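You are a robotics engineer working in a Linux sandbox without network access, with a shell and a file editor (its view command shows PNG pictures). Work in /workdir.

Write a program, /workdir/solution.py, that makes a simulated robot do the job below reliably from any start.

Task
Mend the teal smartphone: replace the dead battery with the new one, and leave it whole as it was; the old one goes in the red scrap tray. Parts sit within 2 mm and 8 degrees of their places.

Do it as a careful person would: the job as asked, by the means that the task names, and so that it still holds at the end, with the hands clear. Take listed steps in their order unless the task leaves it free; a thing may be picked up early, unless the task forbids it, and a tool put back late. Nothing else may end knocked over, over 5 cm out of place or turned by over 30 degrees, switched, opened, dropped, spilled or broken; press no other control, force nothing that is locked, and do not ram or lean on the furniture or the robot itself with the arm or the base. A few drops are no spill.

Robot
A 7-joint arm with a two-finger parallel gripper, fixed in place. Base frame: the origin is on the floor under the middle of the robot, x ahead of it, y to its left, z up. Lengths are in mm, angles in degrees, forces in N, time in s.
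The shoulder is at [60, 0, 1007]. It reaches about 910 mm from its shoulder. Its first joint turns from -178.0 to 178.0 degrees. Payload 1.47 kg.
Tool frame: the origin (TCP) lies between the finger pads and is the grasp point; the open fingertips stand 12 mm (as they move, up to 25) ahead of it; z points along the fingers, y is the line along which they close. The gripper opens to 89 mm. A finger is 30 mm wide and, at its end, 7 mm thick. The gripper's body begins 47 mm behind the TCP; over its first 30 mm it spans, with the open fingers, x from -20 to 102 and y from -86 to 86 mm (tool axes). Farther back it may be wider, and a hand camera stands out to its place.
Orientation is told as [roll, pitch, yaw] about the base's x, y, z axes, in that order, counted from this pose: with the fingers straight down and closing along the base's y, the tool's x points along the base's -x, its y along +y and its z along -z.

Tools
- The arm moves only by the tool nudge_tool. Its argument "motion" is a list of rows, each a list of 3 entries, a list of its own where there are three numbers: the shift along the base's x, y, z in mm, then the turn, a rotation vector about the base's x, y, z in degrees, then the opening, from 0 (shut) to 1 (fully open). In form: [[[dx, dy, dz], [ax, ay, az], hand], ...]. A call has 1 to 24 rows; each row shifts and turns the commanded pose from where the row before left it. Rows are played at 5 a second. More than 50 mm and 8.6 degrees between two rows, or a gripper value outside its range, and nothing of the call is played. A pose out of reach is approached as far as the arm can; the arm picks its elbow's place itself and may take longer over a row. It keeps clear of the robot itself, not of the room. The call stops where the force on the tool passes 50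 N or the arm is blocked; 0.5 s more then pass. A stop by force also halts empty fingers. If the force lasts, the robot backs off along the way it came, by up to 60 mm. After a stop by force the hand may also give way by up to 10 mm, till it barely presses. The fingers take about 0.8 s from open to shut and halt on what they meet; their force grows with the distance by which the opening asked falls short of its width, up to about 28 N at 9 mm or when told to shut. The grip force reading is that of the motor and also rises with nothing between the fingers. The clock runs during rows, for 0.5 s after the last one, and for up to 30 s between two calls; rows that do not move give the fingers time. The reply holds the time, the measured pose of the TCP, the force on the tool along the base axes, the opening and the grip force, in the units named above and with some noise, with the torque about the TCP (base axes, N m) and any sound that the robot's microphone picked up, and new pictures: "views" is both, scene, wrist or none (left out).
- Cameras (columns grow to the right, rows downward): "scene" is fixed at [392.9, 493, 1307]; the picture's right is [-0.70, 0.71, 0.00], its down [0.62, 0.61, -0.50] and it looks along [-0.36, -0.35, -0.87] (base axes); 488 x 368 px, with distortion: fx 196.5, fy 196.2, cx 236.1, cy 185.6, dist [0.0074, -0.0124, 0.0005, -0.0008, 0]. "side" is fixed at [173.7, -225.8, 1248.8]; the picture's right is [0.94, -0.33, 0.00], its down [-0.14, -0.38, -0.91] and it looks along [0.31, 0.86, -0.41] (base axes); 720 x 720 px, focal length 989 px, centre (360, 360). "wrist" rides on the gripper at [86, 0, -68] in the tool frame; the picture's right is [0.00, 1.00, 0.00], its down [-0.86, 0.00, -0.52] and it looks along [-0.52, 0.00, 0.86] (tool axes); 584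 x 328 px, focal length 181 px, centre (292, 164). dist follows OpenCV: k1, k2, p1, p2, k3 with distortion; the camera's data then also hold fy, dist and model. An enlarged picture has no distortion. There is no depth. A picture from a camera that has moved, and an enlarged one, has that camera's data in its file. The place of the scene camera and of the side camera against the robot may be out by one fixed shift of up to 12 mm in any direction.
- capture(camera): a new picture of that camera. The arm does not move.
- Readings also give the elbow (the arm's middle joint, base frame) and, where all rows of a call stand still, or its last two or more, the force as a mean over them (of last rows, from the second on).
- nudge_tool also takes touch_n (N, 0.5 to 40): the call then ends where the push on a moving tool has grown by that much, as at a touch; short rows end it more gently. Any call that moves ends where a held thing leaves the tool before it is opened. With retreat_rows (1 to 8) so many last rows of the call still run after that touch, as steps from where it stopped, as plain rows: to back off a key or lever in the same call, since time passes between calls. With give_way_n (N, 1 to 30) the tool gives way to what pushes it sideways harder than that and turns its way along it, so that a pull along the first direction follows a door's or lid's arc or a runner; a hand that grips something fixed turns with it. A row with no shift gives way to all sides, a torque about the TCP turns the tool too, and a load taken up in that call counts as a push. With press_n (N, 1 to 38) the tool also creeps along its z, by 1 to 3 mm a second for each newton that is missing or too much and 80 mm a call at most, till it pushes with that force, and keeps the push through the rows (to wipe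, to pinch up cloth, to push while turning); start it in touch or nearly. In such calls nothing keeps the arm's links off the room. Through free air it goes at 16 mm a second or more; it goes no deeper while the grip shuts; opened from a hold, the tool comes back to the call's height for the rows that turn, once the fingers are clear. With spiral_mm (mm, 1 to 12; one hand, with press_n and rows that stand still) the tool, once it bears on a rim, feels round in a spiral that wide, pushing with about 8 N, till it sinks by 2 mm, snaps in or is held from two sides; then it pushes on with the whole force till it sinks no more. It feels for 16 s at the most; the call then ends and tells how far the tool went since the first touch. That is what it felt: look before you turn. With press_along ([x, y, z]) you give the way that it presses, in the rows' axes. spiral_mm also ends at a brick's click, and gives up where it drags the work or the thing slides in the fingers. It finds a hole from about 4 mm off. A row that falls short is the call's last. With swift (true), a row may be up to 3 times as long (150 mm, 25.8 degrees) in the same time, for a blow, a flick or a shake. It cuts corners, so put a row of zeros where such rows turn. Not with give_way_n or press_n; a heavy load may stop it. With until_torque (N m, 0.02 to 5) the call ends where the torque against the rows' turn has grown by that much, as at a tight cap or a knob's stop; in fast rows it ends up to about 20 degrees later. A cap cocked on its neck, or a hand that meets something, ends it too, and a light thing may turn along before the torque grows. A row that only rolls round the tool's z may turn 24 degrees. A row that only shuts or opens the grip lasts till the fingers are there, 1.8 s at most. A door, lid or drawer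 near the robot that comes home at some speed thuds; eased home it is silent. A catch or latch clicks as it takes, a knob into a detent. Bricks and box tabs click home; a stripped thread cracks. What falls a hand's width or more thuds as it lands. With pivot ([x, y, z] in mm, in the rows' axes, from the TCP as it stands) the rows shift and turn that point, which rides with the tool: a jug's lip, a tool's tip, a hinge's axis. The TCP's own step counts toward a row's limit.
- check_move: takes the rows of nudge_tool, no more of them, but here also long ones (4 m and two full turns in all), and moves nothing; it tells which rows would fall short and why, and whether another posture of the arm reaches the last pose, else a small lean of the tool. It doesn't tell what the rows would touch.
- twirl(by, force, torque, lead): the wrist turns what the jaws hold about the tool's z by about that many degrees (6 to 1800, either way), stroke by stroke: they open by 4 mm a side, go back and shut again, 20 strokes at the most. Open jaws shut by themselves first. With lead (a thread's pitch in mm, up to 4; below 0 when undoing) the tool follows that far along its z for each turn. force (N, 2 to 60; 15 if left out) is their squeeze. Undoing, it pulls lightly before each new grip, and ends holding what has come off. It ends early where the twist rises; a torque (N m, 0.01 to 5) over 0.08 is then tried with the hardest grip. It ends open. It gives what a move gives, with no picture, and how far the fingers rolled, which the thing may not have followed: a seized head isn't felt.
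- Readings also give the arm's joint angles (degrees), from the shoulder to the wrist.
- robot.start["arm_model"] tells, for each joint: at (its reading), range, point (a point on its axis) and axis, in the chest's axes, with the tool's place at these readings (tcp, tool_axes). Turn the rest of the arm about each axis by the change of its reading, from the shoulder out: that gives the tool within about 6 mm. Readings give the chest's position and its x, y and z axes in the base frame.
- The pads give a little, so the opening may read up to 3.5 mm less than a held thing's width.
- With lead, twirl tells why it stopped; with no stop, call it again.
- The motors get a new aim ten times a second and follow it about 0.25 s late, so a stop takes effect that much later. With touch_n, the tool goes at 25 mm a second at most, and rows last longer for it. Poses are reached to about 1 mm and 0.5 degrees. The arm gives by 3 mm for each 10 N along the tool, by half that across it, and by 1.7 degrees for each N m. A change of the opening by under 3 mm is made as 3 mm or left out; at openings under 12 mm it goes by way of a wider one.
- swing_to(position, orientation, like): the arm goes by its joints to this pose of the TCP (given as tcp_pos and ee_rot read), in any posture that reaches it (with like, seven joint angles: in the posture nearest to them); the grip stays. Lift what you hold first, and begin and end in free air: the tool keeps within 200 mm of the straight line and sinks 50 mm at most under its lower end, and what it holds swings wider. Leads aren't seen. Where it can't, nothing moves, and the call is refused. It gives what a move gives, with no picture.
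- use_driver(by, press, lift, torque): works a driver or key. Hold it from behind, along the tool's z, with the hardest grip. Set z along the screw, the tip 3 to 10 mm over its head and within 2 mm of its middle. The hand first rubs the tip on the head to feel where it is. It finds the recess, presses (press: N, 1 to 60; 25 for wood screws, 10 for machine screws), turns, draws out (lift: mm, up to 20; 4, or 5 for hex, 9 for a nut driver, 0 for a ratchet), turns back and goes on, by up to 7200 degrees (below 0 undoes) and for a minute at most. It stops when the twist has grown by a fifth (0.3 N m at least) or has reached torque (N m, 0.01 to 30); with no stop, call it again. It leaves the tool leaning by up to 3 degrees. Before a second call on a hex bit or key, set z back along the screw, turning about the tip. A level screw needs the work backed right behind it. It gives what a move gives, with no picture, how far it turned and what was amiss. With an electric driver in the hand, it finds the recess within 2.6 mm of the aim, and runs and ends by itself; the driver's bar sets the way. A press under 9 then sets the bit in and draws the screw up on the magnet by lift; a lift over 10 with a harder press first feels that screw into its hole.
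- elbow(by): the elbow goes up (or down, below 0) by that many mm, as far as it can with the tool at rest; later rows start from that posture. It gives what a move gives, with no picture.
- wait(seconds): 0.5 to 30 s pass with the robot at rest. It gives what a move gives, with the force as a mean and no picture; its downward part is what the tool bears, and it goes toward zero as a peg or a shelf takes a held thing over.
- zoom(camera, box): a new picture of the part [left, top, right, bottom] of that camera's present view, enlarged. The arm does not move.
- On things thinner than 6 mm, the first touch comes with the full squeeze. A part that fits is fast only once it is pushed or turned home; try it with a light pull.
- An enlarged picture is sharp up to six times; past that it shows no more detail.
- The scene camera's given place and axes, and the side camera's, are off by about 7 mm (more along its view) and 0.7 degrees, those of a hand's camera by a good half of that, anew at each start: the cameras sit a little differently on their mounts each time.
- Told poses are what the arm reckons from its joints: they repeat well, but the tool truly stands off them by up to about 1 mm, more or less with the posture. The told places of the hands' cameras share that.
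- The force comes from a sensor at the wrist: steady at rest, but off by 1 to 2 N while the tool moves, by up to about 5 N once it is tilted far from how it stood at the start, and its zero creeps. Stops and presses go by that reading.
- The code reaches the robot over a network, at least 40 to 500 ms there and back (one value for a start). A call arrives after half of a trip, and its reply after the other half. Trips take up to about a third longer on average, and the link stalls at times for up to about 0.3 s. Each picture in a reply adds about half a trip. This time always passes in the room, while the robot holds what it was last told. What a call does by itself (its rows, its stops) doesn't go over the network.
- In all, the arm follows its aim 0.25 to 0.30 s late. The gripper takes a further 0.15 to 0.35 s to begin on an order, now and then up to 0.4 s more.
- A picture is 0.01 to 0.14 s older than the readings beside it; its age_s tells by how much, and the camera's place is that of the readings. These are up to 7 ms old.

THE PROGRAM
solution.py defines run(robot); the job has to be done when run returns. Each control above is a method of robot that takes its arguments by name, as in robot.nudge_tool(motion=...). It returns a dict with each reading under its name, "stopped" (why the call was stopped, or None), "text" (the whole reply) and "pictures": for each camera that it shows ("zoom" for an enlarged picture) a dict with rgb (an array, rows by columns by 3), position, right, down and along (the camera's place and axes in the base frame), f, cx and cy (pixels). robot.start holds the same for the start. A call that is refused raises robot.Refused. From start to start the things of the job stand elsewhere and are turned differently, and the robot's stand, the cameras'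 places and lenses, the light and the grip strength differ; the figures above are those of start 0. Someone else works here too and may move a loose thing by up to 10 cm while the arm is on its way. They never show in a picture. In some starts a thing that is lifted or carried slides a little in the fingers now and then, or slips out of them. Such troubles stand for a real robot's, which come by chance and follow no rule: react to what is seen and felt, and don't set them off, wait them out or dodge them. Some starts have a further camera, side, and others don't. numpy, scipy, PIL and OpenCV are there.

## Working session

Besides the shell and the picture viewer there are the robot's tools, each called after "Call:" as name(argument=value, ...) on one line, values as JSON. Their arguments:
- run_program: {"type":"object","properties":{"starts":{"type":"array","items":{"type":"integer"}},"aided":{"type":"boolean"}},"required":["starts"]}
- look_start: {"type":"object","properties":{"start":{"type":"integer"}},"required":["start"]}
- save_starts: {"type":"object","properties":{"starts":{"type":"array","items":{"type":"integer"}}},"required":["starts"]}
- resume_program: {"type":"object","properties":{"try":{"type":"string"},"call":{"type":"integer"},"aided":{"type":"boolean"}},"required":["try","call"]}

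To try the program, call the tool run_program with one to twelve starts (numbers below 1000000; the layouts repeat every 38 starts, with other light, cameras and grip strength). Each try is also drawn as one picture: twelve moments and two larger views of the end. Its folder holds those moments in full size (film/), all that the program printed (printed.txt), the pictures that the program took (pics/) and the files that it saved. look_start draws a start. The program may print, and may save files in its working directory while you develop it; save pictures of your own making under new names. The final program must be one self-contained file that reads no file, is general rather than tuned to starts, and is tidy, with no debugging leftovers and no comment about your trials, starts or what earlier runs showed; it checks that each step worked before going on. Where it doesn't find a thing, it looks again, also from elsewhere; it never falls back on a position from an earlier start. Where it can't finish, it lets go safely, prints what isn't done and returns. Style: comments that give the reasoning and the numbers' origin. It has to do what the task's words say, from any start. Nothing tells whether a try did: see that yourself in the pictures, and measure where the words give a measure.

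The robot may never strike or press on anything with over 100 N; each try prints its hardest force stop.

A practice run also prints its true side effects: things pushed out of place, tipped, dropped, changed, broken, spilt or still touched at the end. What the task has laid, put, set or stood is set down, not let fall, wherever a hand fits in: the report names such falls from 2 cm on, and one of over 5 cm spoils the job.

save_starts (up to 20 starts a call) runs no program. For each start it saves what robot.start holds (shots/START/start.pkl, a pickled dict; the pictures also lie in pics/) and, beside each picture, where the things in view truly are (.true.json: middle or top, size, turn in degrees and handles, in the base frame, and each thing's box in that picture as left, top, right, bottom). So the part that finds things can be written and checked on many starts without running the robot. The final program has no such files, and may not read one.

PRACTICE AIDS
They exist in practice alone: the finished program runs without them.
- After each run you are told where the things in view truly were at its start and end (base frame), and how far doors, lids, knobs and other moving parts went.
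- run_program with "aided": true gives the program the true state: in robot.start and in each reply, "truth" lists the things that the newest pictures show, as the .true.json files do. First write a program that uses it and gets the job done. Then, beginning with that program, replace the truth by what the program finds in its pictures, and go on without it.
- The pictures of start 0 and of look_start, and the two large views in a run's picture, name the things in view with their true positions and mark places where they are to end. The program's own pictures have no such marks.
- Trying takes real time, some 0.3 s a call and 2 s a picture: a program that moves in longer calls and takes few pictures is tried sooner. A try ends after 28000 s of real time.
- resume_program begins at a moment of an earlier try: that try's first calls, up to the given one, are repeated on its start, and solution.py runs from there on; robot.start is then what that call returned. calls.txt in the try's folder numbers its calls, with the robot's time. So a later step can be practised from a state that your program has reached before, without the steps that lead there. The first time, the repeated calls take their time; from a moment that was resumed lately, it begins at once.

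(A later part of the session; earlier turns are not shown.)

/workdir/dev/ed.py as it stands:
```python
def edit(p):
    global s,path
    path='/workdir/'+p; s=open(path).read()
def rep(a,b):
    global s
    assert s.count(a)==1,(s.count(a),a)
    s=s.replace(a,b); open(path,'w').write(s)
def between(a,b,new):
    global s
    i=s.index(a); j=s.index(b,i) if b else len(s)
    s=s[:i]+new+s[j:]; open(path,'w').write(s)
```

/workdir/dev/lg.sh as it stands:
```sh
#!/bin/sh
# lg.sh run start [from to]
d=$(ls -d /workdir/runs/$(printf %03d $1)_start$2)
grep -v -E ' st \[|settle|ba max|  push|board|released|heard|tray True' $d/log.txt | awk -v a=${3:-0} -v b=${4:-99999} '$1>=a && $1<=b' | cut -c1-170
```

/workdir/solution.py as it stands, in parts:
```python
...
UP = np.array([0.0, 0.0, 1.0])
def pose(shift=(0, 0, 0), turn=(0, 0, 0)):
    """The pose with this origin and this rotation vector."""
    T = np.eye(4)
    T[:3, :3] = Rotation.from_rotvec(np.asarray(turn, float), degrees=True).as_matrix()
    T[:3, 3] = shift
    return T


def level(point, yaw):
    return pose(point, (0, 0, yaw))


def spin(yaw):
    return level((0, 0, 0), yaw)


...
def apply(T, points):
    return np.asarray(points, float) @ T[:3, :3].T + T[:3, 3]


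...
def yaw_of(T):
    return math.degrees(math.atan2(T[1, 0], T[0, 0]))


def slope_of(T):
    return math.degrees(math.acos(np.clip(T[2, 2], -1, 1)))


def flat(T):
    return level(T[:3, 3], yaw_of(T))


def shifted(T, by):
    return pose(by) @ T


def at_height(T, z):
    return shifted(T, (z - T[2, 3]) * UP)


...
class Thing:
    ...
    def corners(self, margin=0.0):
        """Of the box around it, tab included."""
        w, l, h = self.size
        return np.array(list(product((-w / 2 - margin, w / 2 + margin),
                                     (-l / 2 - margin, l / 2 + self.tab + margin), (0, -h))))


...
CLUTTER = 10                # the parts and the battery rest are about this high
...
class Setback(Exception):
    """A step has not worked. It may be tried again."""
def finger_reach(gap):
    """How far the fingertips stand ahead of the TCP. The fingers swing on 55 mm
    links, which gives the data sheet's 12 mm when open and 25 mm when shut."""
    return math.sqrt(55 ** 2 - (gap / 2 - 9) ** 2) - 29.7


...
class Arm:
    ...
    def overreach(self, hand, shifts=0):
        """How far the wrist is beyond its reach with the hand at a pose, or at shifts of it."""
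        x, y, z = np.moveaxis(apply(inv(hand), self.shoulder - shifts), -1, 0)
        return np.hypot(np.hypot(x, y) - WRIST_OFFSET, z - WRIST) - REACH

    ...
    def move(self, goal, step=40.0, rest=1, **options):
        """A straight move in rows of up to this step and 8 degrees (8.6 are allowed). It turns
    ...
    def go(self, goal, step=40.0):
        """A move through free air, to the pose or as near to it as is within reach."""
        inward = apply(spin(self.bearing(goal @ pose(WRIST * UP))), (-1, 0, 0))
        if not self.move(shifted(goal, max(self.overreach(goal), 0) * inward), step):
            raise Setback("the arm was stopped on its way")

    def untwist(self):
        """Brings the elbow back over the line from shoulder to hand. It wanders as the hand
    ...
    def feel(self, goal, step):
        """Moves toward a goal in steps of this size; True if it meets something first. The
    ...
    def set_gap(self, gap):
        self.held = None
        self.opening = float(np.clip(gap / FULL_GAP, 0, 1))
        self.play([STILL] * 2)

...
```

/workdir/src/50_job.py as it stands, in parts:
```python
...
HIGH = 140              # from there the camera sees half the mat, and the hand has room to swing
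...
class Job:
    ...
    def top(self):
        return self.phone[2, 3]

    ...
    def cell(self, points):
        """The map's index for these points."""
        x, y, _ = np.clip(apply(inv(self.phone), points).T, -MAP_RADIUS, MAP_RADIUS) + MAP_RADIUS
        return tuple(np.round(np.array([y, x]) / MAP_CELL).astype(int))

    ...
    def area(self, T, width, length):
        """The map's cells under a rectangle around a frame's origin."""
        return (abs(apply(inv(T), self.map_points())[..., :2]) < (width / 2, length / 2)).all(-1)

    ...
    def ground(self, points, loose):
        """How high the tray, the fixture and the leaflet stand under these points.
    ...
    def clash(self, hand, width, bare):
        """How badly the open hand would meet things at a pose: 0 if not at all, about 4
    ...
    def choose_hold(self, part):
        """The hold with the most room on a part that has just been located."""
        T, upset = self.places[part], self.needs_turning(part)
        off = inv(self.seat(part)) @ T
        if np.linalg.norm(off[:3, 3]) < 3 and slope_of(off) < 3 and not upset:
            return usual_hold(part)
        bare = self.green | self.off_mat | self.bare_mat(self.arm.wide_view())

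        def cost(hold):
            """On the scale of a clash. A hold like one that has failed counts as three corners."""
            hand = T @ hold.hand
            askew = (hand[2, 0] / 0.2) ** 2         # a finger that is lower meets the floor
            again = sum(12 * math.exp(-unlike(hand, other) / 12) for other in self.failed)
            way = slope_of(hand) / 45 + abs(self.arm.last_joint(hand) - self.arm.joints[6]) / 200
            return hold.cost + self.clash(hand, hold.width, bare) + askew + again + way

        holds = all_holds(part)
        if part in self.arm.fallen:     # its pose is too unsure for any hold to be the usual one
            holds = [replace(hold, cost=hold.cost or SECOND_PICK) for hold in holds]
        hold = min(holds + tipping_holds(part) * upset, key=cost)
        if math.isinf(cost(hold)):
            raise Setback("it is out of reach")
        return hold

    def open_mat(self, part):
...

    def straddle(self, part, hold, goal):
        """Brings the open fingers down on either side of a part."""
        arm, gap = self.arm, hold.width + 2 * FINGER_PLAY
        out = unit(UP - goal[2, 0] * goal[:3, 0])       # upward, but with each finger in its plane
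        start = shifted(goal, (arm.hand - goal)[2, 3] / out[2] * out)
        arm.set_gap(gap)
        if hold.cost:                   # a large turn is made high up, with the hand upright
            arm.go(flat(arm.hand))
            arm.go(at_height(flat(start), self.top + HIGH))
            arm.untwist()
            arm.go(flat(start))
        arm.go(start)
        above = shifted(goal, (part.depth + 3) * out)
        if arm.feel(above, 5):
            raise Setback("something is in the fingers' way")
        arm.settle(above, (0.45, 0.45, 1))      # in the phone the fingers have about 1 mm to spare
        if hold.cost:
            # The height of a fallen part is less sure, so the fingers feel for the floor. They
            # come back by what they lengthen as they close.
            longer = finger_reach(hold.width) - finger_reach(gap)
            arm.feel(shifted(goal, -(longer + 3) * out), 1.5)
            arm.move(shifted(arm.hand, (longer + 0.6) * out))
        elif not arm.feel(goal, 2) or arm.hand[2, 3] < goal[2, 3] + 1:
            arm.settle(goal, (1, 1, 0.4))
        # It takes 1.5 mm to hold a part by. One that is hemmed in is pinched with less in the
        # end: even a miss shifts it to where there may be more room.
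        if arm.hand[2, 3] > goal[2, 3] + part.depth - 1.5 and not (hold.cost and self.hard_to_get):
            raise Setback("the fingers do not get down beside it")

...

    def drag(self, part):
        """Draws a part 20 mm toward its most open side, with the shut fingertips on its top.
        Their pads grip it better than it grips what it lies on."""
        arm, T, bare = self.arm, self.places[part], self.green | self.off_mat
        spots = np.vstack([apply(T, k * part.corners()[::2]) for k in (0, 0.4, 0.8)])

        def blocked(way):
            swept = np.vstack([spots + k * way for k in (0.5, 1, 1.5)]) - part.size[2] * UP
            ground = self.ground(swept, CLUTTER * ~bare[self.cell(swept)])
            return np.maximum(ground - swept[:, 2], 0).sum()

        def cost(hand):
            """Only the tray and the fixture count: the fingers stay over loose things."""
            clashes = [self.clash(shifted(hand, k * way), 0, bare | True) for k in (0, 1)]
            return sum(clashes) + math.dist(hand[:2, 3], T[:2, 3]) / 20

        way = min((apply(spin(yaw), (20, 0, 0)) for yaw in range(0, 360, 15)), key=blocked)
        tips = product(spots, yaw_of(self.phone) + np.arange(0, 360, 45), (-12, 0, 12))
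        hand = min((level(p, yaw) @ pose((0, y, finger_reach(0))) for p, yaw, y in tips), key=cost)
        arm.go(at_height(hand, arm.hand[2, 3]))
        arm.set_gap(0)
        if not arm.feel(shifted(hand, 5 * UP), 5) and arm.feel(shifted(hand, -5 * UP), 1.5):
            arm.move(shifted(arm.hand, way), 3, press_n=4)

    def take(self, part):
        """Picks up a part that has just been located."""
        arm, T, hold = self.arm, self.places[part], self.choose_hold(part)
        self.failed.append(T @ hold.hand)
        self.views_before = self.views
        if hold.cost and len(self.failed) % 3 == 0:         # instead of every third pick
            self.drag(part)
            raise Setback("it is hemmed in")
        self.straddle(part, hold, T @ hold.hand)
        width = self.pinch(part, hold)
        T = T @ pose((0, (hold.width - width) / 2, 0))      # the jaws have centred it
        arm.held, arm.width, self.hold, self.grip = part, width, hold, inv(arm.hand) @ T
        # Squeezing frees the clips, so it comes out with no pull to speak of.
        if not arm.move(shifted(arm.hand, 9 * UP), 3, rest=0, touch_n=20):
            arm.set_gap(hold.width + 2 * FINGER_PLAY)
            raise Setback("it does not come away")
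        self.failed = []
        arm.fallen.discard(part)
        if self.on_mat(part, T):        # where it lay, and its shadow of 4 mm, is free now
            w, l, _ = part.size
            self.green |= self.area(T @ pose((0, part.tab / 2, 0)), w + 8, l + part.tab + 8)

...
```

```bash
cd /workdir; sh dev/lg.sh 56 122 470 790 | cut -c1-140; sh dev/lg.sh 56 121 540 690 | cut -c1-140; sh dev/lg.sh 56 114 | grep -E "DROP|Setback|picked|HOLD|sight" | awk '!/none at/' | awk '!/q0\.[0-3]/'| cut -c1-130
```

```text
   498 #283 sight connector bracket [-13.5  13.5   0.   -3.4   4.4  79.5] q0.93 m0.66  n 201 T[-13, 14, -2] y-100 t5
   506 #285 measure connector bracket [ -13.3   13.3    0.    -4.6   -3.5 -100.5] q0.82 n 2 T[-13, 14, -2] y-100 t5
   506 #286 HOLD connector bracket turn 270 [0. 0.] cost 4.0 slope 5
   528 #296 straddle [-0.28 -0.13  1.    0.12 -0.02 -0.25] F [-1.1  0.2  0.5]
   530 #297   shut 13 13.2 [-0.79  0.31 -0.2 ]
   532 #298   shut 0 0.0 [-1.1   0.65  1.35]
   534 #299   shut 21.0 20.8 [-0.85  0.28  0.97]
   534 #299 >> Setback (refit the connector bracket): the fingers do not close on it
   569 #314 sight connector bracket [-14.9  13.5  -0.1   0.    0.   76.7] q0.95 m0.72  n 205 T[-15, 14, -2] y-103 t5
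   582 #317 measure connector bracket [ -15.1   13.5   -0.1   -0.     0.  -104.5] q0.89 n 2 T[-15, 14, -2] y-103 t5
   582 #318 HOLD connector bracket turn 0 [0. 0.] cost 4.0 slope 0
   609 #334 straddle [-0.19  0.08  1.68 -0.16 -0.18  0.02] F [-1.1  0.5 -0.4]
   611 #335   shut 37 37.2 [-0.83  0.43 -0.32]
   613 #336   shut 0 0.0 [-0.34 -0.32  2.02]
   616 #337   shut 45.0 44.8 [-0.95  0.76  1.58]
   616 #337 >> Setback (refit the connector bracket): the fingers do not close on it
   647 #350 sight connector bracket [-12.5  17.9  -0.6  -0.    0.   75.7] q0.96 m0.73  n 209 T[-13, 19, -2] y-104 t5
   658 #353 measure connector bracket [ -12.6   18.4   -0.5   -0.     0.  -105.6] q0.79 n 2 T[-13, 19, -2] y-104 t5
   658 #354 HOLD connector bracket turn 270 [-22.   0.] cost 4.5 slope 0
   673 #359 DRAG from [-12.1  17.9  25.6   0.    0.   -0.1] to [ 2.   3.8 25.6] F [-0.6  0.5  0.6]
   676 #360 DRAG end [ 2.6  5.5 25.2  0.1 -0.2  0. ] F [-3.   0.8  3.9] True
   676 #360 >> Setback (refit the connector bracket): it is hemmed in
   701 #372 sight connector bracket [ 0.8  5.4  1.2 -0.   0.  78.6] q0.91 m0.70  n 196 T[1, 5, -1] y-101 t1
   710 #374 measure connector bracket [   0.5    5.4    1.2   -0.    -0.  -101.7] q0.76 n 2 T[1, 5, -1] y-101 t1
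   710 #375 HOLD connector bracket turn 0 [ 8. 15.] cost 4.2 slope 15
   733 #387 straddle [ 0.24 -1.07 -0.72  0.02 -0.12  0.23] F [-1.5  0.7 -1. ]
   735 #388   shut 37 36.4 [-1.56  0.79 -1.03]
   737 #389   shut 0 36.0 [-1.55  0.78 -1.03]
   738 #390 picked connector bracket [-0.11  0.82  0.97 -0.02  0.17 -0.19] 36.0
   738 #390 spot for connector bracket [-96.  -44.  -34.5   0.    0.  -90. ]
   769 #403 sight connector bracket [-95.5 -43.8 -33.7   0.   -0.   90.3] q1.00 m0.75  n 200 T[-96, -44, -37] y-90 t0
   781 #405 measure connector bracket [-95.6 -43.3 -34.5   0.   -0.  -89.8] q1.00 n 2 T[-96, -44, -37] y-90 t0
   550 #235 measure connector bracket [ 14.5  22.   -0.7  -9.3  -5.5 -89.6] q0.66 n 2 T[14, 22, -3] y-90 t5
   550 #236 HOLD connector bracket turn 90 [0. 0.] cost 4.0 slope 10
   571 #251 straddle [ 0.08  0.18  0.58  0.07  0.17 -0.18] F [0.2 0.4 1.2]
   572 #252   shut 13 13.1 [0.09 0.43 1.15]
   574 #253 STOP stopped in row 2: the held thing left the tool; the commanded pose is now the measured one
   574 #253   shut 0 0.0 [-0.11  0.29  2.54]
   575 #254   shut 21.0 20.8 [-0.04  0.52  0.49]
   575 #254 >> Setback (take out the connector bracket): the fingers do not close on it
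   597 #268 sight connector bracket [13.  21.6  0.7  0.   0.  82. ] q0.69 m0.59  n 173 T[13, 22, -3] y-97 t5
   605 #270 measure connector bracket [ 12.9  21.6   0.7  -0.    0.  -98.7] q0.87 n 2 T[13, 22, -3] y-97 t5
   605 #271 HOLD connector bracket turn 0 [0. 0.] cost 4.0 slope 0
   622 #284 straddle [-0.42  0.07  0.01  0.12  0.01  0.48] F [-0.1  0.   0.3]
   623 #285   shut 37 36.8 [-0.07  0.1   0.33]
   624 #286   shut 0 0.0 [ 0.65 -0.44  3.23]
   627 #287   shut 45.0 44.8 [0.05 0.33 0.94]
   627 #287 >> Setback (take out the connector bracket): the fingers do not close on it
   665 #304 sight connector bracket [15.5 25.8  0.3 -2.8  3.2 80.7] q0.77 m0.59  n 296 T[15, 25, -3] y-99 t5
   673 #306 measure connector bracket [ 15.5  25.4   0.3  -3.3  -2.9 -99.7] q0.68 n 2 T[15, 25, -3] y-99 t5
   673 #307 HOLD connector bracket turn 270 [-21. -15.] cost 4.8 slope 11
   685 #312 DRAG from [15.8 25.4 25.3  0.   0.   0.1] to [30.1 11.3 25.3] F [0.1 0.3 1.3]
   687 #313 DRAG end [30.1 10.7 22.8  0.1  0.   0. ] F [0.8 0.2 2.2] True
   687 #313 >> Setback (take out the connector bracket): it is hemmed in
    49 #41  picked cover [ 0.42 -0.37 -0.25 -0.17 -0.2   0.19] 59.1
    52 #43  DROP cover out [   1. -130.   14.   -0.   -0.    0.]
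    58 #46  >> Setback (take off the cover): it slipped out of the fingers
    82 #60  sight cover [   1.2 -125.9  -15.9   14.4    0.3   -1.9] q0.99 m0.94  n 292 T[1, -125, -21] y-2 t14
    87 #63  HOLD cover turn 0 [ -9. -15.] cost 4.2 slope 1
   105 #76  picked cover [-0.57  0.44  1.63  0.5  -0.27  0.08] 59.1
   130 #91  sight cover [ -83.3 -111.3  -31.3    0.1   -0.1   -0. ] q0.84 m0.84  n 295 T[-85, -111, -36] y0 t0
   158 #111 picked coil plate [ 0.15  0.32 -0.46 -0.06  0.17  0.02] 48.1
   201 #147 picked connector bracket [ 0.16 -0.01 -0.28  0.11 -0.35 -0.02] 36.1
   206 #150 DROP connector bracket out [ 30.  25.   9.  -0.   0. -90.]
   211 #153 >> Setback (take out the connector bracket): it slipped out of the fingers
   253 #174 sight connector bracket [ 84.   29.8 -33.6   0.1  -0.   84.1] q0.91 m0.90 DOWN n 211 T[83, 30, -38] y-96 t180
   287 #199 picked dead battery [ 0.24  0.16 -0.18 -0.02 -0.09 -0.01] 42.1
   292 #202 >> Setback (put the dead battery in the scrap tray): it slipped out of the fingers
   314 #215 sight dead battery [-73.1  19.2 -33.8   0.1   0.   -0.1] q0.68 m0.66  n 318 T[-74, 26, -38] y0 t0
   323 #218 HOLD dead battery turn 270 [-0.  0.] cost 4.0 slope 0
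   344 #231 picked dead battery [ 0.21  0.58  1.38 -0.    0.19 -0.02] 70.8
   377 #244 sight dead battery [-232.5 -136.9  -35.4   -0.     0.    -1.2] q0.79 m0.79  n 334 T[-233, -129, -38] y0 t0
   405 #260 picked dead battery [-0.74 -0.25 -0.5  -0.1  -0.    0.12] 42.1
   456 #293 sight new battery [-171.1  -64.3  -22.6   -0.    -0.    11.2] q0.95 m0.95  n 379 T[-173, -58, -26] y11 t0
   485 #305 picked new battery [ 0.07  0.07 -0.1  -0.01 -0.36 -0.09] 42.1
   490 #308 >> Setback (fit the new battery): it slipped out of the fingers
   516 #320 sight new battery [ -0.  -12.6  -3.1  -0.2   0.   -0.5] q0.96 m0.96  n 346 T[-1, -6, -7] y0 t0
   543 #334 picked new battery [ 0.26  0.23 -0.65  0.19 -0.11 -0.24] 42.1
   556 #349 >> Setback (fit the new battery): it slipped out of the fingers
   582 #361 sight new battery [-15.8 -12.7  -0.9  -1.2   6.1  -1.4] q0.86 m0.81  n 339 T[-16, -6, -4] y-2 t6
   594 #364 HOLD new battery turn 0 [0. 0.] cost 4.0 slope 6
   613 #378 picked new battery [ 0.52 -0.35 -0.09 -0.   -0.08 -0.27] 42.1
   643 #391 sight new battery [-232.3 -137.2  -34.7   -0.    -0.    -0.3] q0.95 m0.95  n 352 T[-233, -131, -38] y0 t0
   672 #405 picked new battery [ 0.64 -0.31  0.03 -0.11  0.09  0.05] 42.1
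   744 #466 picked connector bracket [ 0.19  0.36 -0.87  0.31  0.43  0.01] 36.1
   762 #480 HOLD connector bracket turn 90 [-28.  60.] cost -4.0 slope 60
   786 #494 >> Setback (refit the connector bracket): it slipped out of the fingers
   809 #508 sight connector bracket [102.9 -25.3 -34.5  -0.    0.   59.8] q0.99 m0.99 DOWN n 204 T[102, -24, -38] y-120 t180
   832 #527 picked connector bracket [ 0.66  0.25 -0.18  0.01 -0.09 -0.18] 36.1
   839 #532 >> Setback (refit the connector bracket): it slipped out of the fingers
   862 #545 sight connector bracket [104.3 -24.1 -34.5  -0.1   0.1  58.4] q0.98 m0.98 DOWN n 206 T[104, -24, -38] y-122 t180
   868 #548 HOLD connector bracket turn 90 [-28.  60.] cost -4.0 slope 60
   891 #561 picked connector bracket [ 0.25  0.13  1.51  0.06 -0.3  -0.18] 12.0
   928 #576 sight connector bracket [102.7 -28.1 -34.4   0.    0.   60.3] q1.00 m0.75  n 195 T[102, -28, -38] y-120 t0
   948 #589 picked connector bracket [-0.05  0.28 -0.48  0.   -0.09 -0.17] 36.1
  1020 #650 picked coil plate [-0.3  -0.43 -0.05  0.18 -0.02 -0.08] 48.1
  1082 #704 picked cover [-0.15 -0.35 -0.39 -0.01  0.06  0.21] 58.9
```

```bash
cd /workdir; cat > /tmp/e.py <<'EOF'
exec(open('/workdir/dev/ed.py').read())
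edit('src/50_job.py')
rep('''        """The hold with the most room on a part that has just been located."""''',
    '''        """The hold with the most room on a part that has just been located.
        Its cost is infinite if no hold is within reach."""''')
rep('''        if math.isinf(cost(hold)):
            raise Setback("it is out of reach")
        return hold
''','''        return hold if cost(hold) < math.inf else replace(hold, cost=math.inf)
''')
between('    def drag(self, part):','        self.straddle(part, hold, T @ hold.hand)','''    def drag(self, part):
        """Draws a part 25 mm toward more room, or back within reach, with the shut fingertips
        on its top. Their pads grip it better than it grips what it lies on."""
        arm, T = self.arm, self.places[part]
        bare = self.green | self.off_mat | self.area(T, *np.add(part.size[:2], 8))
        spots = np.vstack([apply(T, k * part.corners()[::2]) for k in (0, 0.4, 0.8)])

        def bad(way):
            """Steps up, drops of over 10 mm, and how far the upright hand stays out of reach."""
            swept = np.vstack([spots + k * way for k in (0.5, 1, 1.5)]) - part.size[2] * UP
            step = self.ground(swept, CLUTTER * ~bare[self.cell(swept)]) - swept[:, 2]
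            beyond = arm.overreach(shifted(flat(T), way + 50 * UP))
            return np.maximum(step, -10 - step).clip(0).sum() + max(beyond + 20, 0)

        def cost(hand):
            """Only the tray and the fixture count: the fingers stay over loose things."""
            clashes = [self.clash(shifted(hand, k * way), 0, bare | True) for k in (0, 1)]
            return sum(clashes) + math.dist(hand[:2, 3], T[:2, 3]) / 20 + slope_of(hand) / 10

        way = min((apply(spin(yaw), (25, 0, 0)) for yaw in range(0, 360, 15)), key=bad)
        # Leaned fingers touch with a corner, and reach 140 mm farther.
        tips = [pose(turn=(lean, 0, 0)) @ pose((0, y, finger_reach(0)))
                for lean, y in ((0, -12), (0, 0), (0, 12), (30, 15), (-30, -15))]
        places = product(spots, yaw_of(self.phone) + np.arange(0, 360, 45), tips)
        hand = min((level(spot, yaw) @ tip for spot, yaw, tip in places), key=cost)
        self.approach(hand)
        arm.set_gap(0)
        if not arm.feel(shifted(hand, 5 * UP), 5) and arm.feel(shifted(hand, -5 * UP), 1.5):
            arm.move(shifted(arm.hand, way), 3, press_n=4, press_along=[0, 0, -1])

    def take(self, part):
        """Picks up a part that has just been located."""
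        arm, T, hold = self.arm, self.places[part], self.choose_hold(part)
        self.views_before = self.views
        if hold.cost == math.inf:
            self.drag(part)
            raise Setback("it is out of reach")
        self.failed.append(T @ hold.hand)
        if hold.cost and len(self.failed) % 3 == 0:         # instead of every third pick
            self.drag(part)
            raise Setback("it is hemmed in")
''')
rep('''    def straddle(self, part, hold, goal):''','''    def approach(self, goal):
        """Takes the hand over an unusual pose. It turns high up, and leans only when there."""
        arm, goal = self.arm, at_height(goal, self.arm.hand[2, 3])
        arm.go(flat(arm.hand))
        arm.go(at_height(flat(goal), self.top + HIGH))
        arm.untwist()
        arm.go(flat(goal))
        arm.go(goal)

    def straddle(self, part, hold, goal):''')
rep('''        if hold.cost:                   # a large turn is made high up, with the hand upright
            arm.go(flat(arm.hand))
            arm.go(at_height(flat(start), self.top + HIGH))
            arm.untwist()
            arm.go(flat(start))
        arm.go(start)
''','''        (self.approach if hold.cost else arm.go)(start)
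''')
EOF
python3 /tmp/e.py; grep -n "Setback (refit the cover)" runs/056_start116/log.txt | head -2;  python3 dev/resumebuild.py 56 116 509 9 2; grep -n "j.places\[by" solution.py | cut -c1-600
```

```text
145:   747 #487 >> Setback (refit the cover): the fingers do not close on it
151:   801 #509 >> Setback (refit the cover): it is out of reach
1722:        for a,x in {'cover': [190.7, -29.5, -30.9, -0.2, -0.0, -0.6], 'coil plate': [-0.2, -12.2, -2.0, 0.1, -0.0, 0.4], 'connector bracket': [1.0, 24.8, -1.8, 0.0, -0.0, -0.0], 'dead battery': [-152.4, 59.2, -30.4, 0.0, -0.0, -90.1], 'new battery': [-0.3, -12.8, -3.6, -0.1, -0.0, 0.1]}.items(): j.places[by[a]]=j.phone@pose(x[:3],x[3:])
```

Call:
resume_program(try="056_start116", call=509, aided=true)

```text
start 116: the program ran to its end; ended at 1162 s after 198 calls; force stops 0; side effects: none; picture: runs/057_start116/film.png
truly, at the start (base frame, mm): new battery middle [277.0, 384.0, 754.0], turned 78.0 degrees; smartphone cover middle [318.0, 545.0, 775.0], turned 45.0 degrees; red scrap tray top [166.0, 477.0, 744.0], turned 45.0 degrees; door lever middle [-307.0, 502.0, 1021.0], turned to -0.0 degrees (shut 0.0, open 40.0); scrap tray middle [166.0, 477.0, 752.0], turned 45.0 degrees; battery rest middle [284.0, 383.0, 746.0], turned 78.0 degrees
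truly, at the end (base frame, mm): new battery middle [322.0, 541.0, 773.0], turned 45.0 degrees; smartphone cover middle [318.0, 545.0, 775.0], turned 45.0 degrees; dead battery middle [173.0, 484.0, 746.0], turned -45.0 degrees; red scrap tray top [166.0, 477.0, 744.0], turned 45.0 degrees; scrap tray middle [166.0, 477.0, 752.0], turned 45.0 degrees; battery rest middle [284.0, 383.0, 746.0], turned 78.0 degrees; smartphone leaflet middle [175.0, 771.0, 873.0], turned 41.0 degrees; polishing cloth middle [546.0, 795.0, 758.0], its own corners [[602.0, 783.0, 741.0], [589.0, 862.0, 751.0], [419.0, 791.0, 741.0], [561.0, 734.0, 741.0]], 24% lying open
truly, parts that move: door lever turns from 0 (shut) to 40 (open) degrees: -0 at the start, -0 to -0 on the way, -0 at the end
it is out of reach cpu 48
```

```bash
cd /workdir && ls && wc -l src/*.py && sh dev/lg.sh 57 116 | tail -60
```

```text
__pycache__
dev
pics
runs
shots
solution.py
src
src_v1
src_v2
src_v3
src_v4
src_v5
src_v5_thirdlook
src_v6pre
start0
   91 src/10_geom.py
  190 src/20_parts.py
  218 src/30_vision.py
  231 src/40_arm.py
   66 src/45_holds.py
  812 src/50_job.py
 1608 total
   822 #10  sight cover [190.6 -29.5 -30.4  -0.1   0.1  -0.4] q0.76 m0.76  n 253 T[190, -29, -36] y0 t0
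   834 #12  measure cover [190.7 -29.5 -30.9  -0.1  -0.   -0.5] q0.82 n 2 T[190, -29, -36] y0 t0
   834 #13  HOLD cover turn 0 [  4. -45.] cost inf slope 45
   853 #22  DRAG from [191.3 -29.4  -2.4  23.5 -23.5 -87.5] to [167.2 -35.9  -2.4] F [-1.  -1.   1.3]
   856 #23  DRAG end [168.2 -35.6  -2.5  23.4 -23.5 -88.1] F [0.  0.1 4.2] True
   856 #23  >> Setback (refit the cover): it is out of reach
   873 #35  measure cover [186.4 -31.5 -31.   -0.1  -0.   -6.9] q0.13 n 2 T[179, -31, -36] y0 t0
   885 #39  sight cover [179.6 -31.6 -30.6  -1.   -0.2  -1.1] q0.79 m0.74  n 261 T[179, -31, -36] y0 t0
   896 #41  measure cover [180.3 -32.  -31.   -0.1   0.   -0.6] q0.75 n 2 T[179, -31, -36] y0 t0
   896 #42  HOLD cover turn 0 [  4. -45.] cost inf slope 45
   912 #50  DRAG from [180.6 -32.   -2.2 -28.4 -12.1  43.9] to [156.5 -38.5  -2.2] F [-0.5 -1.3  1.6]
   915 #51  DRAG end [156.4 -38.6  -2.1 -28.2 -11.7  44. ] F [0.  0.  4.1] True
   915 #51  >> Setback (refit the cover): it is out of reach
   931 #63  measure cover [171.5 -32.4 -31.   -0.1   0.   -7.9] q0.06 n 2 T[167, -36, -36] y0 t0
   942 #67  sight cover [167.1 -35.6 -30.   -0.    0.   -0.2] q0.83 m0.83  n 267 T[167, -36, -36] y0 t0
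   953 #69  measure cover [167.1 -35.7 -31.   -0.1   0.   -0.3] q0.81 n 2 T[167, -36, -36] y0 t0
   953 #70  HOLD cover turn 0 [  4. -45.] cost inf slope 45
   970 #79  DRAG from [135.4 -77.1  -6.4  -0.2   0.2  44.9] to [111.3 -83.6  -6.4] F [-0.4 -1.7  1.6]
   973 #80  DRAG end [111.6 -83.2  -6.6  -0.3  -0.   44.9] F [ 0.2 -0.3  3.8] True
   973 #80  >> Setback (refit the cover): it is out of reach
   988 #91  measure cover [166.9 -36.4 -31.   -0.1   0.   -0.1] q0.02 n 2 T[148, -40, -36] y-1 t0
  1000 #95  sight cover [148.3 -41.  -31.    0.1   0.   -1.4] q0.92 m0.92  n 277 T[148, -40, -36] y-1 t0
  1011 #97  measure cover [148.6 -41.1 -31.   -0.1  -0.   -1.6] q0.79 n 2 T[148, -40, -36] y-1 t0
  1011 #98  HOLD cover turn 0 [-44.  30.] cost 5.0 slope 30
  1032 #112 straddle [ 0.17 -1.89 -2.03  0.07 -0.28  0.2 ] F [-0.7 -1.3  0.4]
  1034 #113   shut 60 60.1 [-0.63 -1.3   0.92]
  1036 #114   shut 0 58.9 [-0.53 -1.18  1.01]
  1037 #115 picked cover [ 0.01  0.82  1.35 -0.07  0.17 -0.03] 58.9
  1037 #115 spot for cover [116. -40. -31.   0.   0.   0.]
  1062 #129 sight cover [116.2 -40.9 -30.9  -0.1  -0.1   0.4] q0.90 m0.90  n 293 T[116, -40, -36] y0 t0
  1071 #131 measure cover [116.3 -40.8 -31.   -0.1  -0.    0.3] q0.96 n 2 T[116, -40, -36] y0 t0
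  1090 #146   shut 60 60.1 [-0.97 -1.37  0.07]
  1092 #147   shut 0 58.9 [-0.99 -1.35  0.17]
  1093 #148 picked cover [-0.3   0.52  0.08 -0.15 -0.22  0.04] 58.9
  1101 #154 grip cover [-0.06  0.19 -0.04  0.   -0.34  0.13] [0.96] 58.9
  1133 #177 measure cover [ 0.  -0.2  0.   0.  -0.   0. ] q0.94 n 2 T[0, 1, -5] y0 t0
  1142 #183 touch -0.1 F [0.02 0.11 0.7 ]
  1142 #183 >> Done: refit the cover
  1157 #194 measure dead battery [-152.2   59.1  -30.4    0.    -0.   -90. ] q0.78 n 2 T[-146, 60, -34] y-90 t0
  1157 #194 >> Done: see that the dead battery is still in the tray
  1161 #196 >> Done: stand clear
```

```bash
cd /workdir && cat src/10_geom.py src/20_parts.py
```

```text
"""Replaces the battery of the teal smartphone.

The leaflet's order: cover, coil plate and connector bracket come off and are laid on the
mat; the dead battery goes to the scrap tray; the new one goes in; the three parts go back.

The fits leave under a millimetre, so all work is done by the hand camera, calibrated on
the phone itself, and by touch. A part and its seat are measured with that same camera just
before they are joined, which cancels most of its error. Every step ends with a check, and
starts afresh from what it sees if a part has slipped or been moved.
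"""

import math
from contextlib import suppress
from dataclasses import dataclass, replace
from functools import cached_property, lru_cache, partial
from itertools import chain, product, repeat
from typing import NamedTuple

import cv2
import numpy as np
from scipy import ndimage, signal
from scipy.optimize import least_squares
from scipy.spatial.transform import Rotation

# --------------------------------------------------------------------------
# Frames. A pose is a 4 x 4 matrix in mm; angles are in degrees.
# --------------------------------------------------------------------------

UP = np.array([0.0, 0.0, 1.0])


def pose(shift=(0, 0, 0), turn=(0, 0, 0)):
    """The pose with this origin and this rotation vector."""
    T = np.eye(4)
    T[:3, :3] = Rotation.from_rotvec(np.asarray(turn, float), degrees=True).as_matrix()
    T[:3, 3] = shift
    return T


def level(point, yaw):
    return pose(point, (0, 0, yaw))


def spin(yaw):
    return level((0, 0, 0), yaw)


def inv(T):
    return np.linalg.inv(T)


def apply(T, points):
    return np.asarray(points, float) @ T[:3, :3].T + T[:3, 3]


def turn_of(T):
    return Rotation.from_matrix(T[:3, :3]).as_rotvec(degrees=True)


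def numbers(T):
    return np.r_[T[:3, 3], turn_of(T)]


def yaw_of(T):
    return math.degrees(math.atan2(T[1, 0], T[0, 0]))


def slope_of(T):
    return math.degrees(math.acos(np.clip(T[2, 2], -1, 1)))


def flat(T):
    return level(T[:3, 3], yaw_of(T))


def shifted(T, by):
    return pose(by) @ T


def at_height(T, z):
    return shifted(T, (z - T[2, 3]) * UP)


def wrap(angle, period=360.0):
    return (angle + period / 2) % period - period / 2


def unit(v):
    return v / np.linalg.norm(v, axis=-1, keepdims=True)


# --------------------------------------------------------------------------
# The things of the job. Each has its origin in the middle of its top face, y
# toward the phone's camera end, z up. All sizes were measured on the parts, in
# close pictures from several sides and by touch.
# --------------------------------------------------------------------------

MAT_RGB = np.array([100.0, 130.0, 108.0])   # pictures are balanced so that the mat reads this

# For finding things roughly: hue and its tolerance, range of saturation, least brightness.
# Glare adds white, which lowers the saturation but keeps the hue.
COLOURS = {
    "mat": (137, 25, 0.10, 0.40, 0),
    "teal": (183, 18, 0.17, 1, 0),
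    "blue": (222, 16, 0.25, 1, 0),
    "orange": (25, 9, 0.30, 1, 0),
    "red": (2, 11, 0.35, 1, 0),
    "grey": (0, 180, 0, 0.14, 0),
    "steel": (0, 180, 0, 0.16, 78),     # the dark grey plastics mostly read less
    "warm": (40, 62, 0.16, 1, 55),      # steel that mirrors the red tray, and some of the mat
}

# For finding edges exactly: mixes of R, G and B that are higher inside a shape than outside.
COOL = (-1, 0, 1)           # teal or blue against anything else
WARM = (1, -0.5, -0.5)      # red against anything else
METAL = (1, -1, 0.3)        # any grey against green; the mat reads 0 in light and shade alike
GREEN = (-1, 1, 0)
DARK = (-0.6, -0.4, 0)
AMBER = (0.3, 0.7, -1)      # orange, against the red tray too
RED = (1, -0.3, 0)          # red, white or copper (even in glare) against dark grey or blue
LIGHT = (0.5, 0.5, 0.5)     # plain brightness


def rectangle(centre, width, length, mix, wall=0.0, fillet=0.0, corner=1.5):
    """Edge points on a level rectangle, each as x, y, z, outward x and y, height of the
    wall under it, radius of its fillet, colour mix. Corners are left out. The number of
    points grows with the root of a side's length, so that short edges keep their say."""
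    rows = []
    for nx, ny in ((-1, 0), (1, 0), (0, 1), (0, -1)):
        half = (length if nx else width) / 2 - corner
        for s in np.linspace(-half, half, round(3 * math.sqrt(half))):
            point = np.add(centre, (nx * width / 2 + s * ny, ny * length / 2 + s * nx, 0))
            rows.append([*point, nx, ny, wall, fillet, *mix])
    return np.array(rows)


def circle(centre, radius, mix):
    """Edge points on a level circle, in the same form."""
    angles = np.linspace(0, 2 * np.pi, round(9 * math.sqrt(radius)), endpoint=False)
    return np.array([[*np.add(centre, (radius * c, radius * s, 0)), c, s, 0, 0, *mix]
                     for c, s in zip(np.cos(angles), np.sin(angles))])


@dataclass(eq=False)
class Thing:
    """A thing's size and look, and how it is handled. The weights of its patches are such
    that the right colours score about 1 and any one plain colour about 0."""

    name: str
    size: tuple                 # width (the jaws take it across this), length, height
    outline: np.ndarray         # edges that show whichever side is up
    patches: list               # colour, x, y, width, length, weight: its rough look from above
    mirrored: tuple = ()        # further patches for when it lies aslant and mirrors other things
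    marks: tuple = ()           # edges that show only with its face up
    back: dict = None           # the fields that differ when it lies face down
    period: int = 360           # it looks the same when turned by this
    tab: float = 0              # how far a tab stands out at its end
    seat: tuple = (0, 0, 0)     # its origin in the phone's frame
    gate: tuple = ((0, 0, 0), 0)    # shift and yaw from its seat by which it leaves and comes back
    depth: float = 0            # fingertips go this far below its top, 1.2 mm short of the floor
    lean: float = 0             # of the hand, about the jaws' line
    room: float = 0             # how far along it the fingers may sit off the middle in the phone
    snap: float = 0             # the most it is pushed to make its clips catch; 0: it has none

    @property
    def edges(self):
        return np.vstack([self.outline, *self.marks])

    @cached_property
    def looks(self):
        """The thing face up and face down; in the latter its back is taken for its top."""
        return self, replace(self, **self.back)

    def corners(self, margin=0.0):
        """Of the box around it, tab included."""
        w, l, h = self.size
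        return np.array(list(product((-w / 2 - margin, w / 2 + margin),
                                     (-l / 2 - margin, l / 2 + self.tab + margin), (0, -h))))


def plain(colour, width, length):
    """Patches for a rectangle of one colour with none of that colour around it."""
    whole = (width + 20) * (length + 20)
    weight = 1 / (1 - width * length / whole)
    return [(colour, 0, 0, width, length, weight),
            (colour, 0, 0, width + 20, length + 20, -weight)]


def battery_tab(side):
    """The orange tab as seen from the battery's face (1) or its back (-1)."""
    edges = rectangle((5.95 * side, 35.6, min(side, 0)), 10, 13.2, AMBER, corner=1)
    return edges[edges[:, 4] > -1]          # its near end runs into the cell


def bracket_back():
    """The bracket from below: a thin plate with a foot at each end. The steps from foot to
    plate are all that tells this side from the other, so they count twice."""
    plate = rectangle((0, 0, -3.3), 28, 11.95, METAL, corner=1)
    feet = np.vstack([rectangle((x, 0, 0), 4, 11.95, METAL, corner=1) for x in (-15.85, 15.85)])
    steps = feet[:, 0] * feet[:, 3] < 0
    feet[steps, 7:] = LIGHT
    return np.vstack([plate[plate[:, 4] != 0], feet, feet[steps]])


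# The phone's frame is that of its seated cover. The cover passes the phone's edge end first:
# should it slip there, it is least likely to roll over. Push fits need up to 30 N.
COVER = Thing(
    "cover", (59, 124, 8),
    rectangle((0, 0, 0), 59, 124, COOL, wall=8, fillet=0.1, corner=10),
    [("teal", 0, 0, 59, 124, 2), ("teal", 0, 0, 85, 150, -1.7),
     ("teal", -15, 47.7, 12, 12, -0.2), ("teal", 15, -47.7, 12, 12, 0.2)],
    marks=(circle((-15.1, 47.66, 0.15), 6.63, METAL), circle((-15.1, 47.66, 0.15), 4.89, DARK),
           circle((-3.06, 47.68, 0), 2.12, METAL)),
    back=dict(patches=plain("teal", 59, 124), marks=(), period=180),
    gate=((0, -140, 0), 0), depth=6.5, room=15, snap=36)

# The closed phone from afar: the cover, with mat around it.
PHONE = replace(COVER, patches=COVER.patches + [("mat", 0, 0, 170, 230, 0.8)])

COIL = Thing(
    "coil plate", (48, 50, 6),
    rectangle((0, 0, 0), 48, 50, DARK, wall=1.2, corner=2),
    [("orange", 0, 0, 34, 34, 1.6), ("orange", 0, 0, 13, 13, -0.5),
     ("orange", 0, 0, 60, 60, -0.9), ("mat", 0, 0, 48, 50, -1)],
    marks=(circle((0, 0, 0), 20.05, RED), circle((0, 0, 0), 8.84, np.negative(RED))),
    back=dict(patches=plain("grey", 48, 50), marks=()),
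    period=180, seat=(0, -12.6, -1.9), depth=4.8, room=8)

# Upright fingers (30 mm wide) would stand on the battery and the camera module. Leaned by
# 30 degrees, only a corner of each goes down, into the 6 mm gap between the bracket's ribs.
# It passes the phone's edge broadside, so that it overhangs the edge for the shortest way.
BRACKET = Thing(
    "connector bracket", (36, 12, 4.5),
    rectangle((0, 0, 0), 35.7, 11.95, METAL, corner=1),
    [("steel", 0, 0, 36, 12, 1.5), ("steel", 0, 0, 50, 26, -1.5)],
    mirrored=(("warm", 0, 0, 36, 12, 1.5), ("warm", 0, 0, 50, 26, -1.5)),
    back=dict(outline=bracket_back()),
    period=180, seat=(0, 26.5, -1.8), gate=((0, 0, 0), -90),
    depth=3.4, lean=30, room=1.2, snap=26)

TAB_ON_FACE, TAB_ON_BACK = (("orange", x, 35.6, 10, 13, 0.3) for x in (6, -6))

DEAD_BATTERY = Thing(
    "dead battery", (42, 58, 4.6),
    rectangle((0, 0, 0), 42, 58, DARK, wall=4.6, fillet=0.75, corner=8),
    [TAB_ON_FACE, ("red", 0, -9.55, 30, 12, 0.7), ("red", 0, 0, 42, 58, -0.5),
     ("grey", 0, 0, 42, 58, 0.45), ("grey", 0, -9.55, 30, 12, -0.3), ("blue", 0, 0, 42, 58, -1)],
    marks=(battery_tab(1), rectangle((0, -9.55, 0), 30.6, 12.1, RED, corner=1)),
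    back=dict(patches=[*plain("grey", 42, 58), TAB_ON_BACK, ("blue", 0, 0, 42, 58, -1)],
              marks=(battery_tab(-1),)),
    tab=13.2, seat=(0, -12.6, -3.6), depth=3.3, room=3.5)

NEW_BATTERY = replace(
    DEAD_BATTERY, name="new battery",
    outline=rectangle((0, 0, 0), 42, 58, COOL, wall=4.6, fillet=0.75, corner=2),
    patches=[TAB_ON_FACE, ("blue", 0, 0, 42, 58, 1.7), ("blue", 0, 0, 62, 78, -1.4)],
    marks=(battery_tab(1), rectangle((0, -15.75, 0), 26.85, 10.8, RED, corner=1)),
    back=dict(patches=[*plain("blue", 42, 58), TAB_ON_BACK], marks=(battery_tab(-1),)))

TRAY = Thing(
    "scrap tray", (120, 110, 25),
    rectangle((0, 0, 0), 120, 110, WARM, wall=14, fillet=1, corner=15),
    [("red", 0, 0, 120, 110, 2.3), ("red", 0, 0, 160, 150, -2.3)],
    period=180)

# What stays in the open phone, in the phone's frame: camera module, lens, shield, board edges.
BOARD = np.vstack([
    rectangle((-15, 47.5, -2.1), 13, 13, METAL), circle((-15, 47.5, -1.44), 3.98, DARK),
    rectangle((11.57, 46.96, -4.64), 19, 13, METAL),
    [row for row in rectangle((0, 40, -6.1), 50, 36, GREEN) if row[3]]])

BENCH = 740                 # a usual bench height; only a first guess for the search
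PHONE_HEIGHT = 39           # of the cover's top over the mat, in its fixture
# Width, length and height of the fixture's foot plate, the open phone, and the clamps.
FIXTURE = [(96, 170, 8), (62, 126, 31), (42, 184, 31)]
TRAY_FLOOR = 4              # over the mat
TRAY_WALL = 5               # it is no thicker than this
CLUTTER = 10                # the parts and the battery rest are about this high
LEAFLET = 115               # it stands over 20 mm farther back than this y, and leans 7 mm in 10
```

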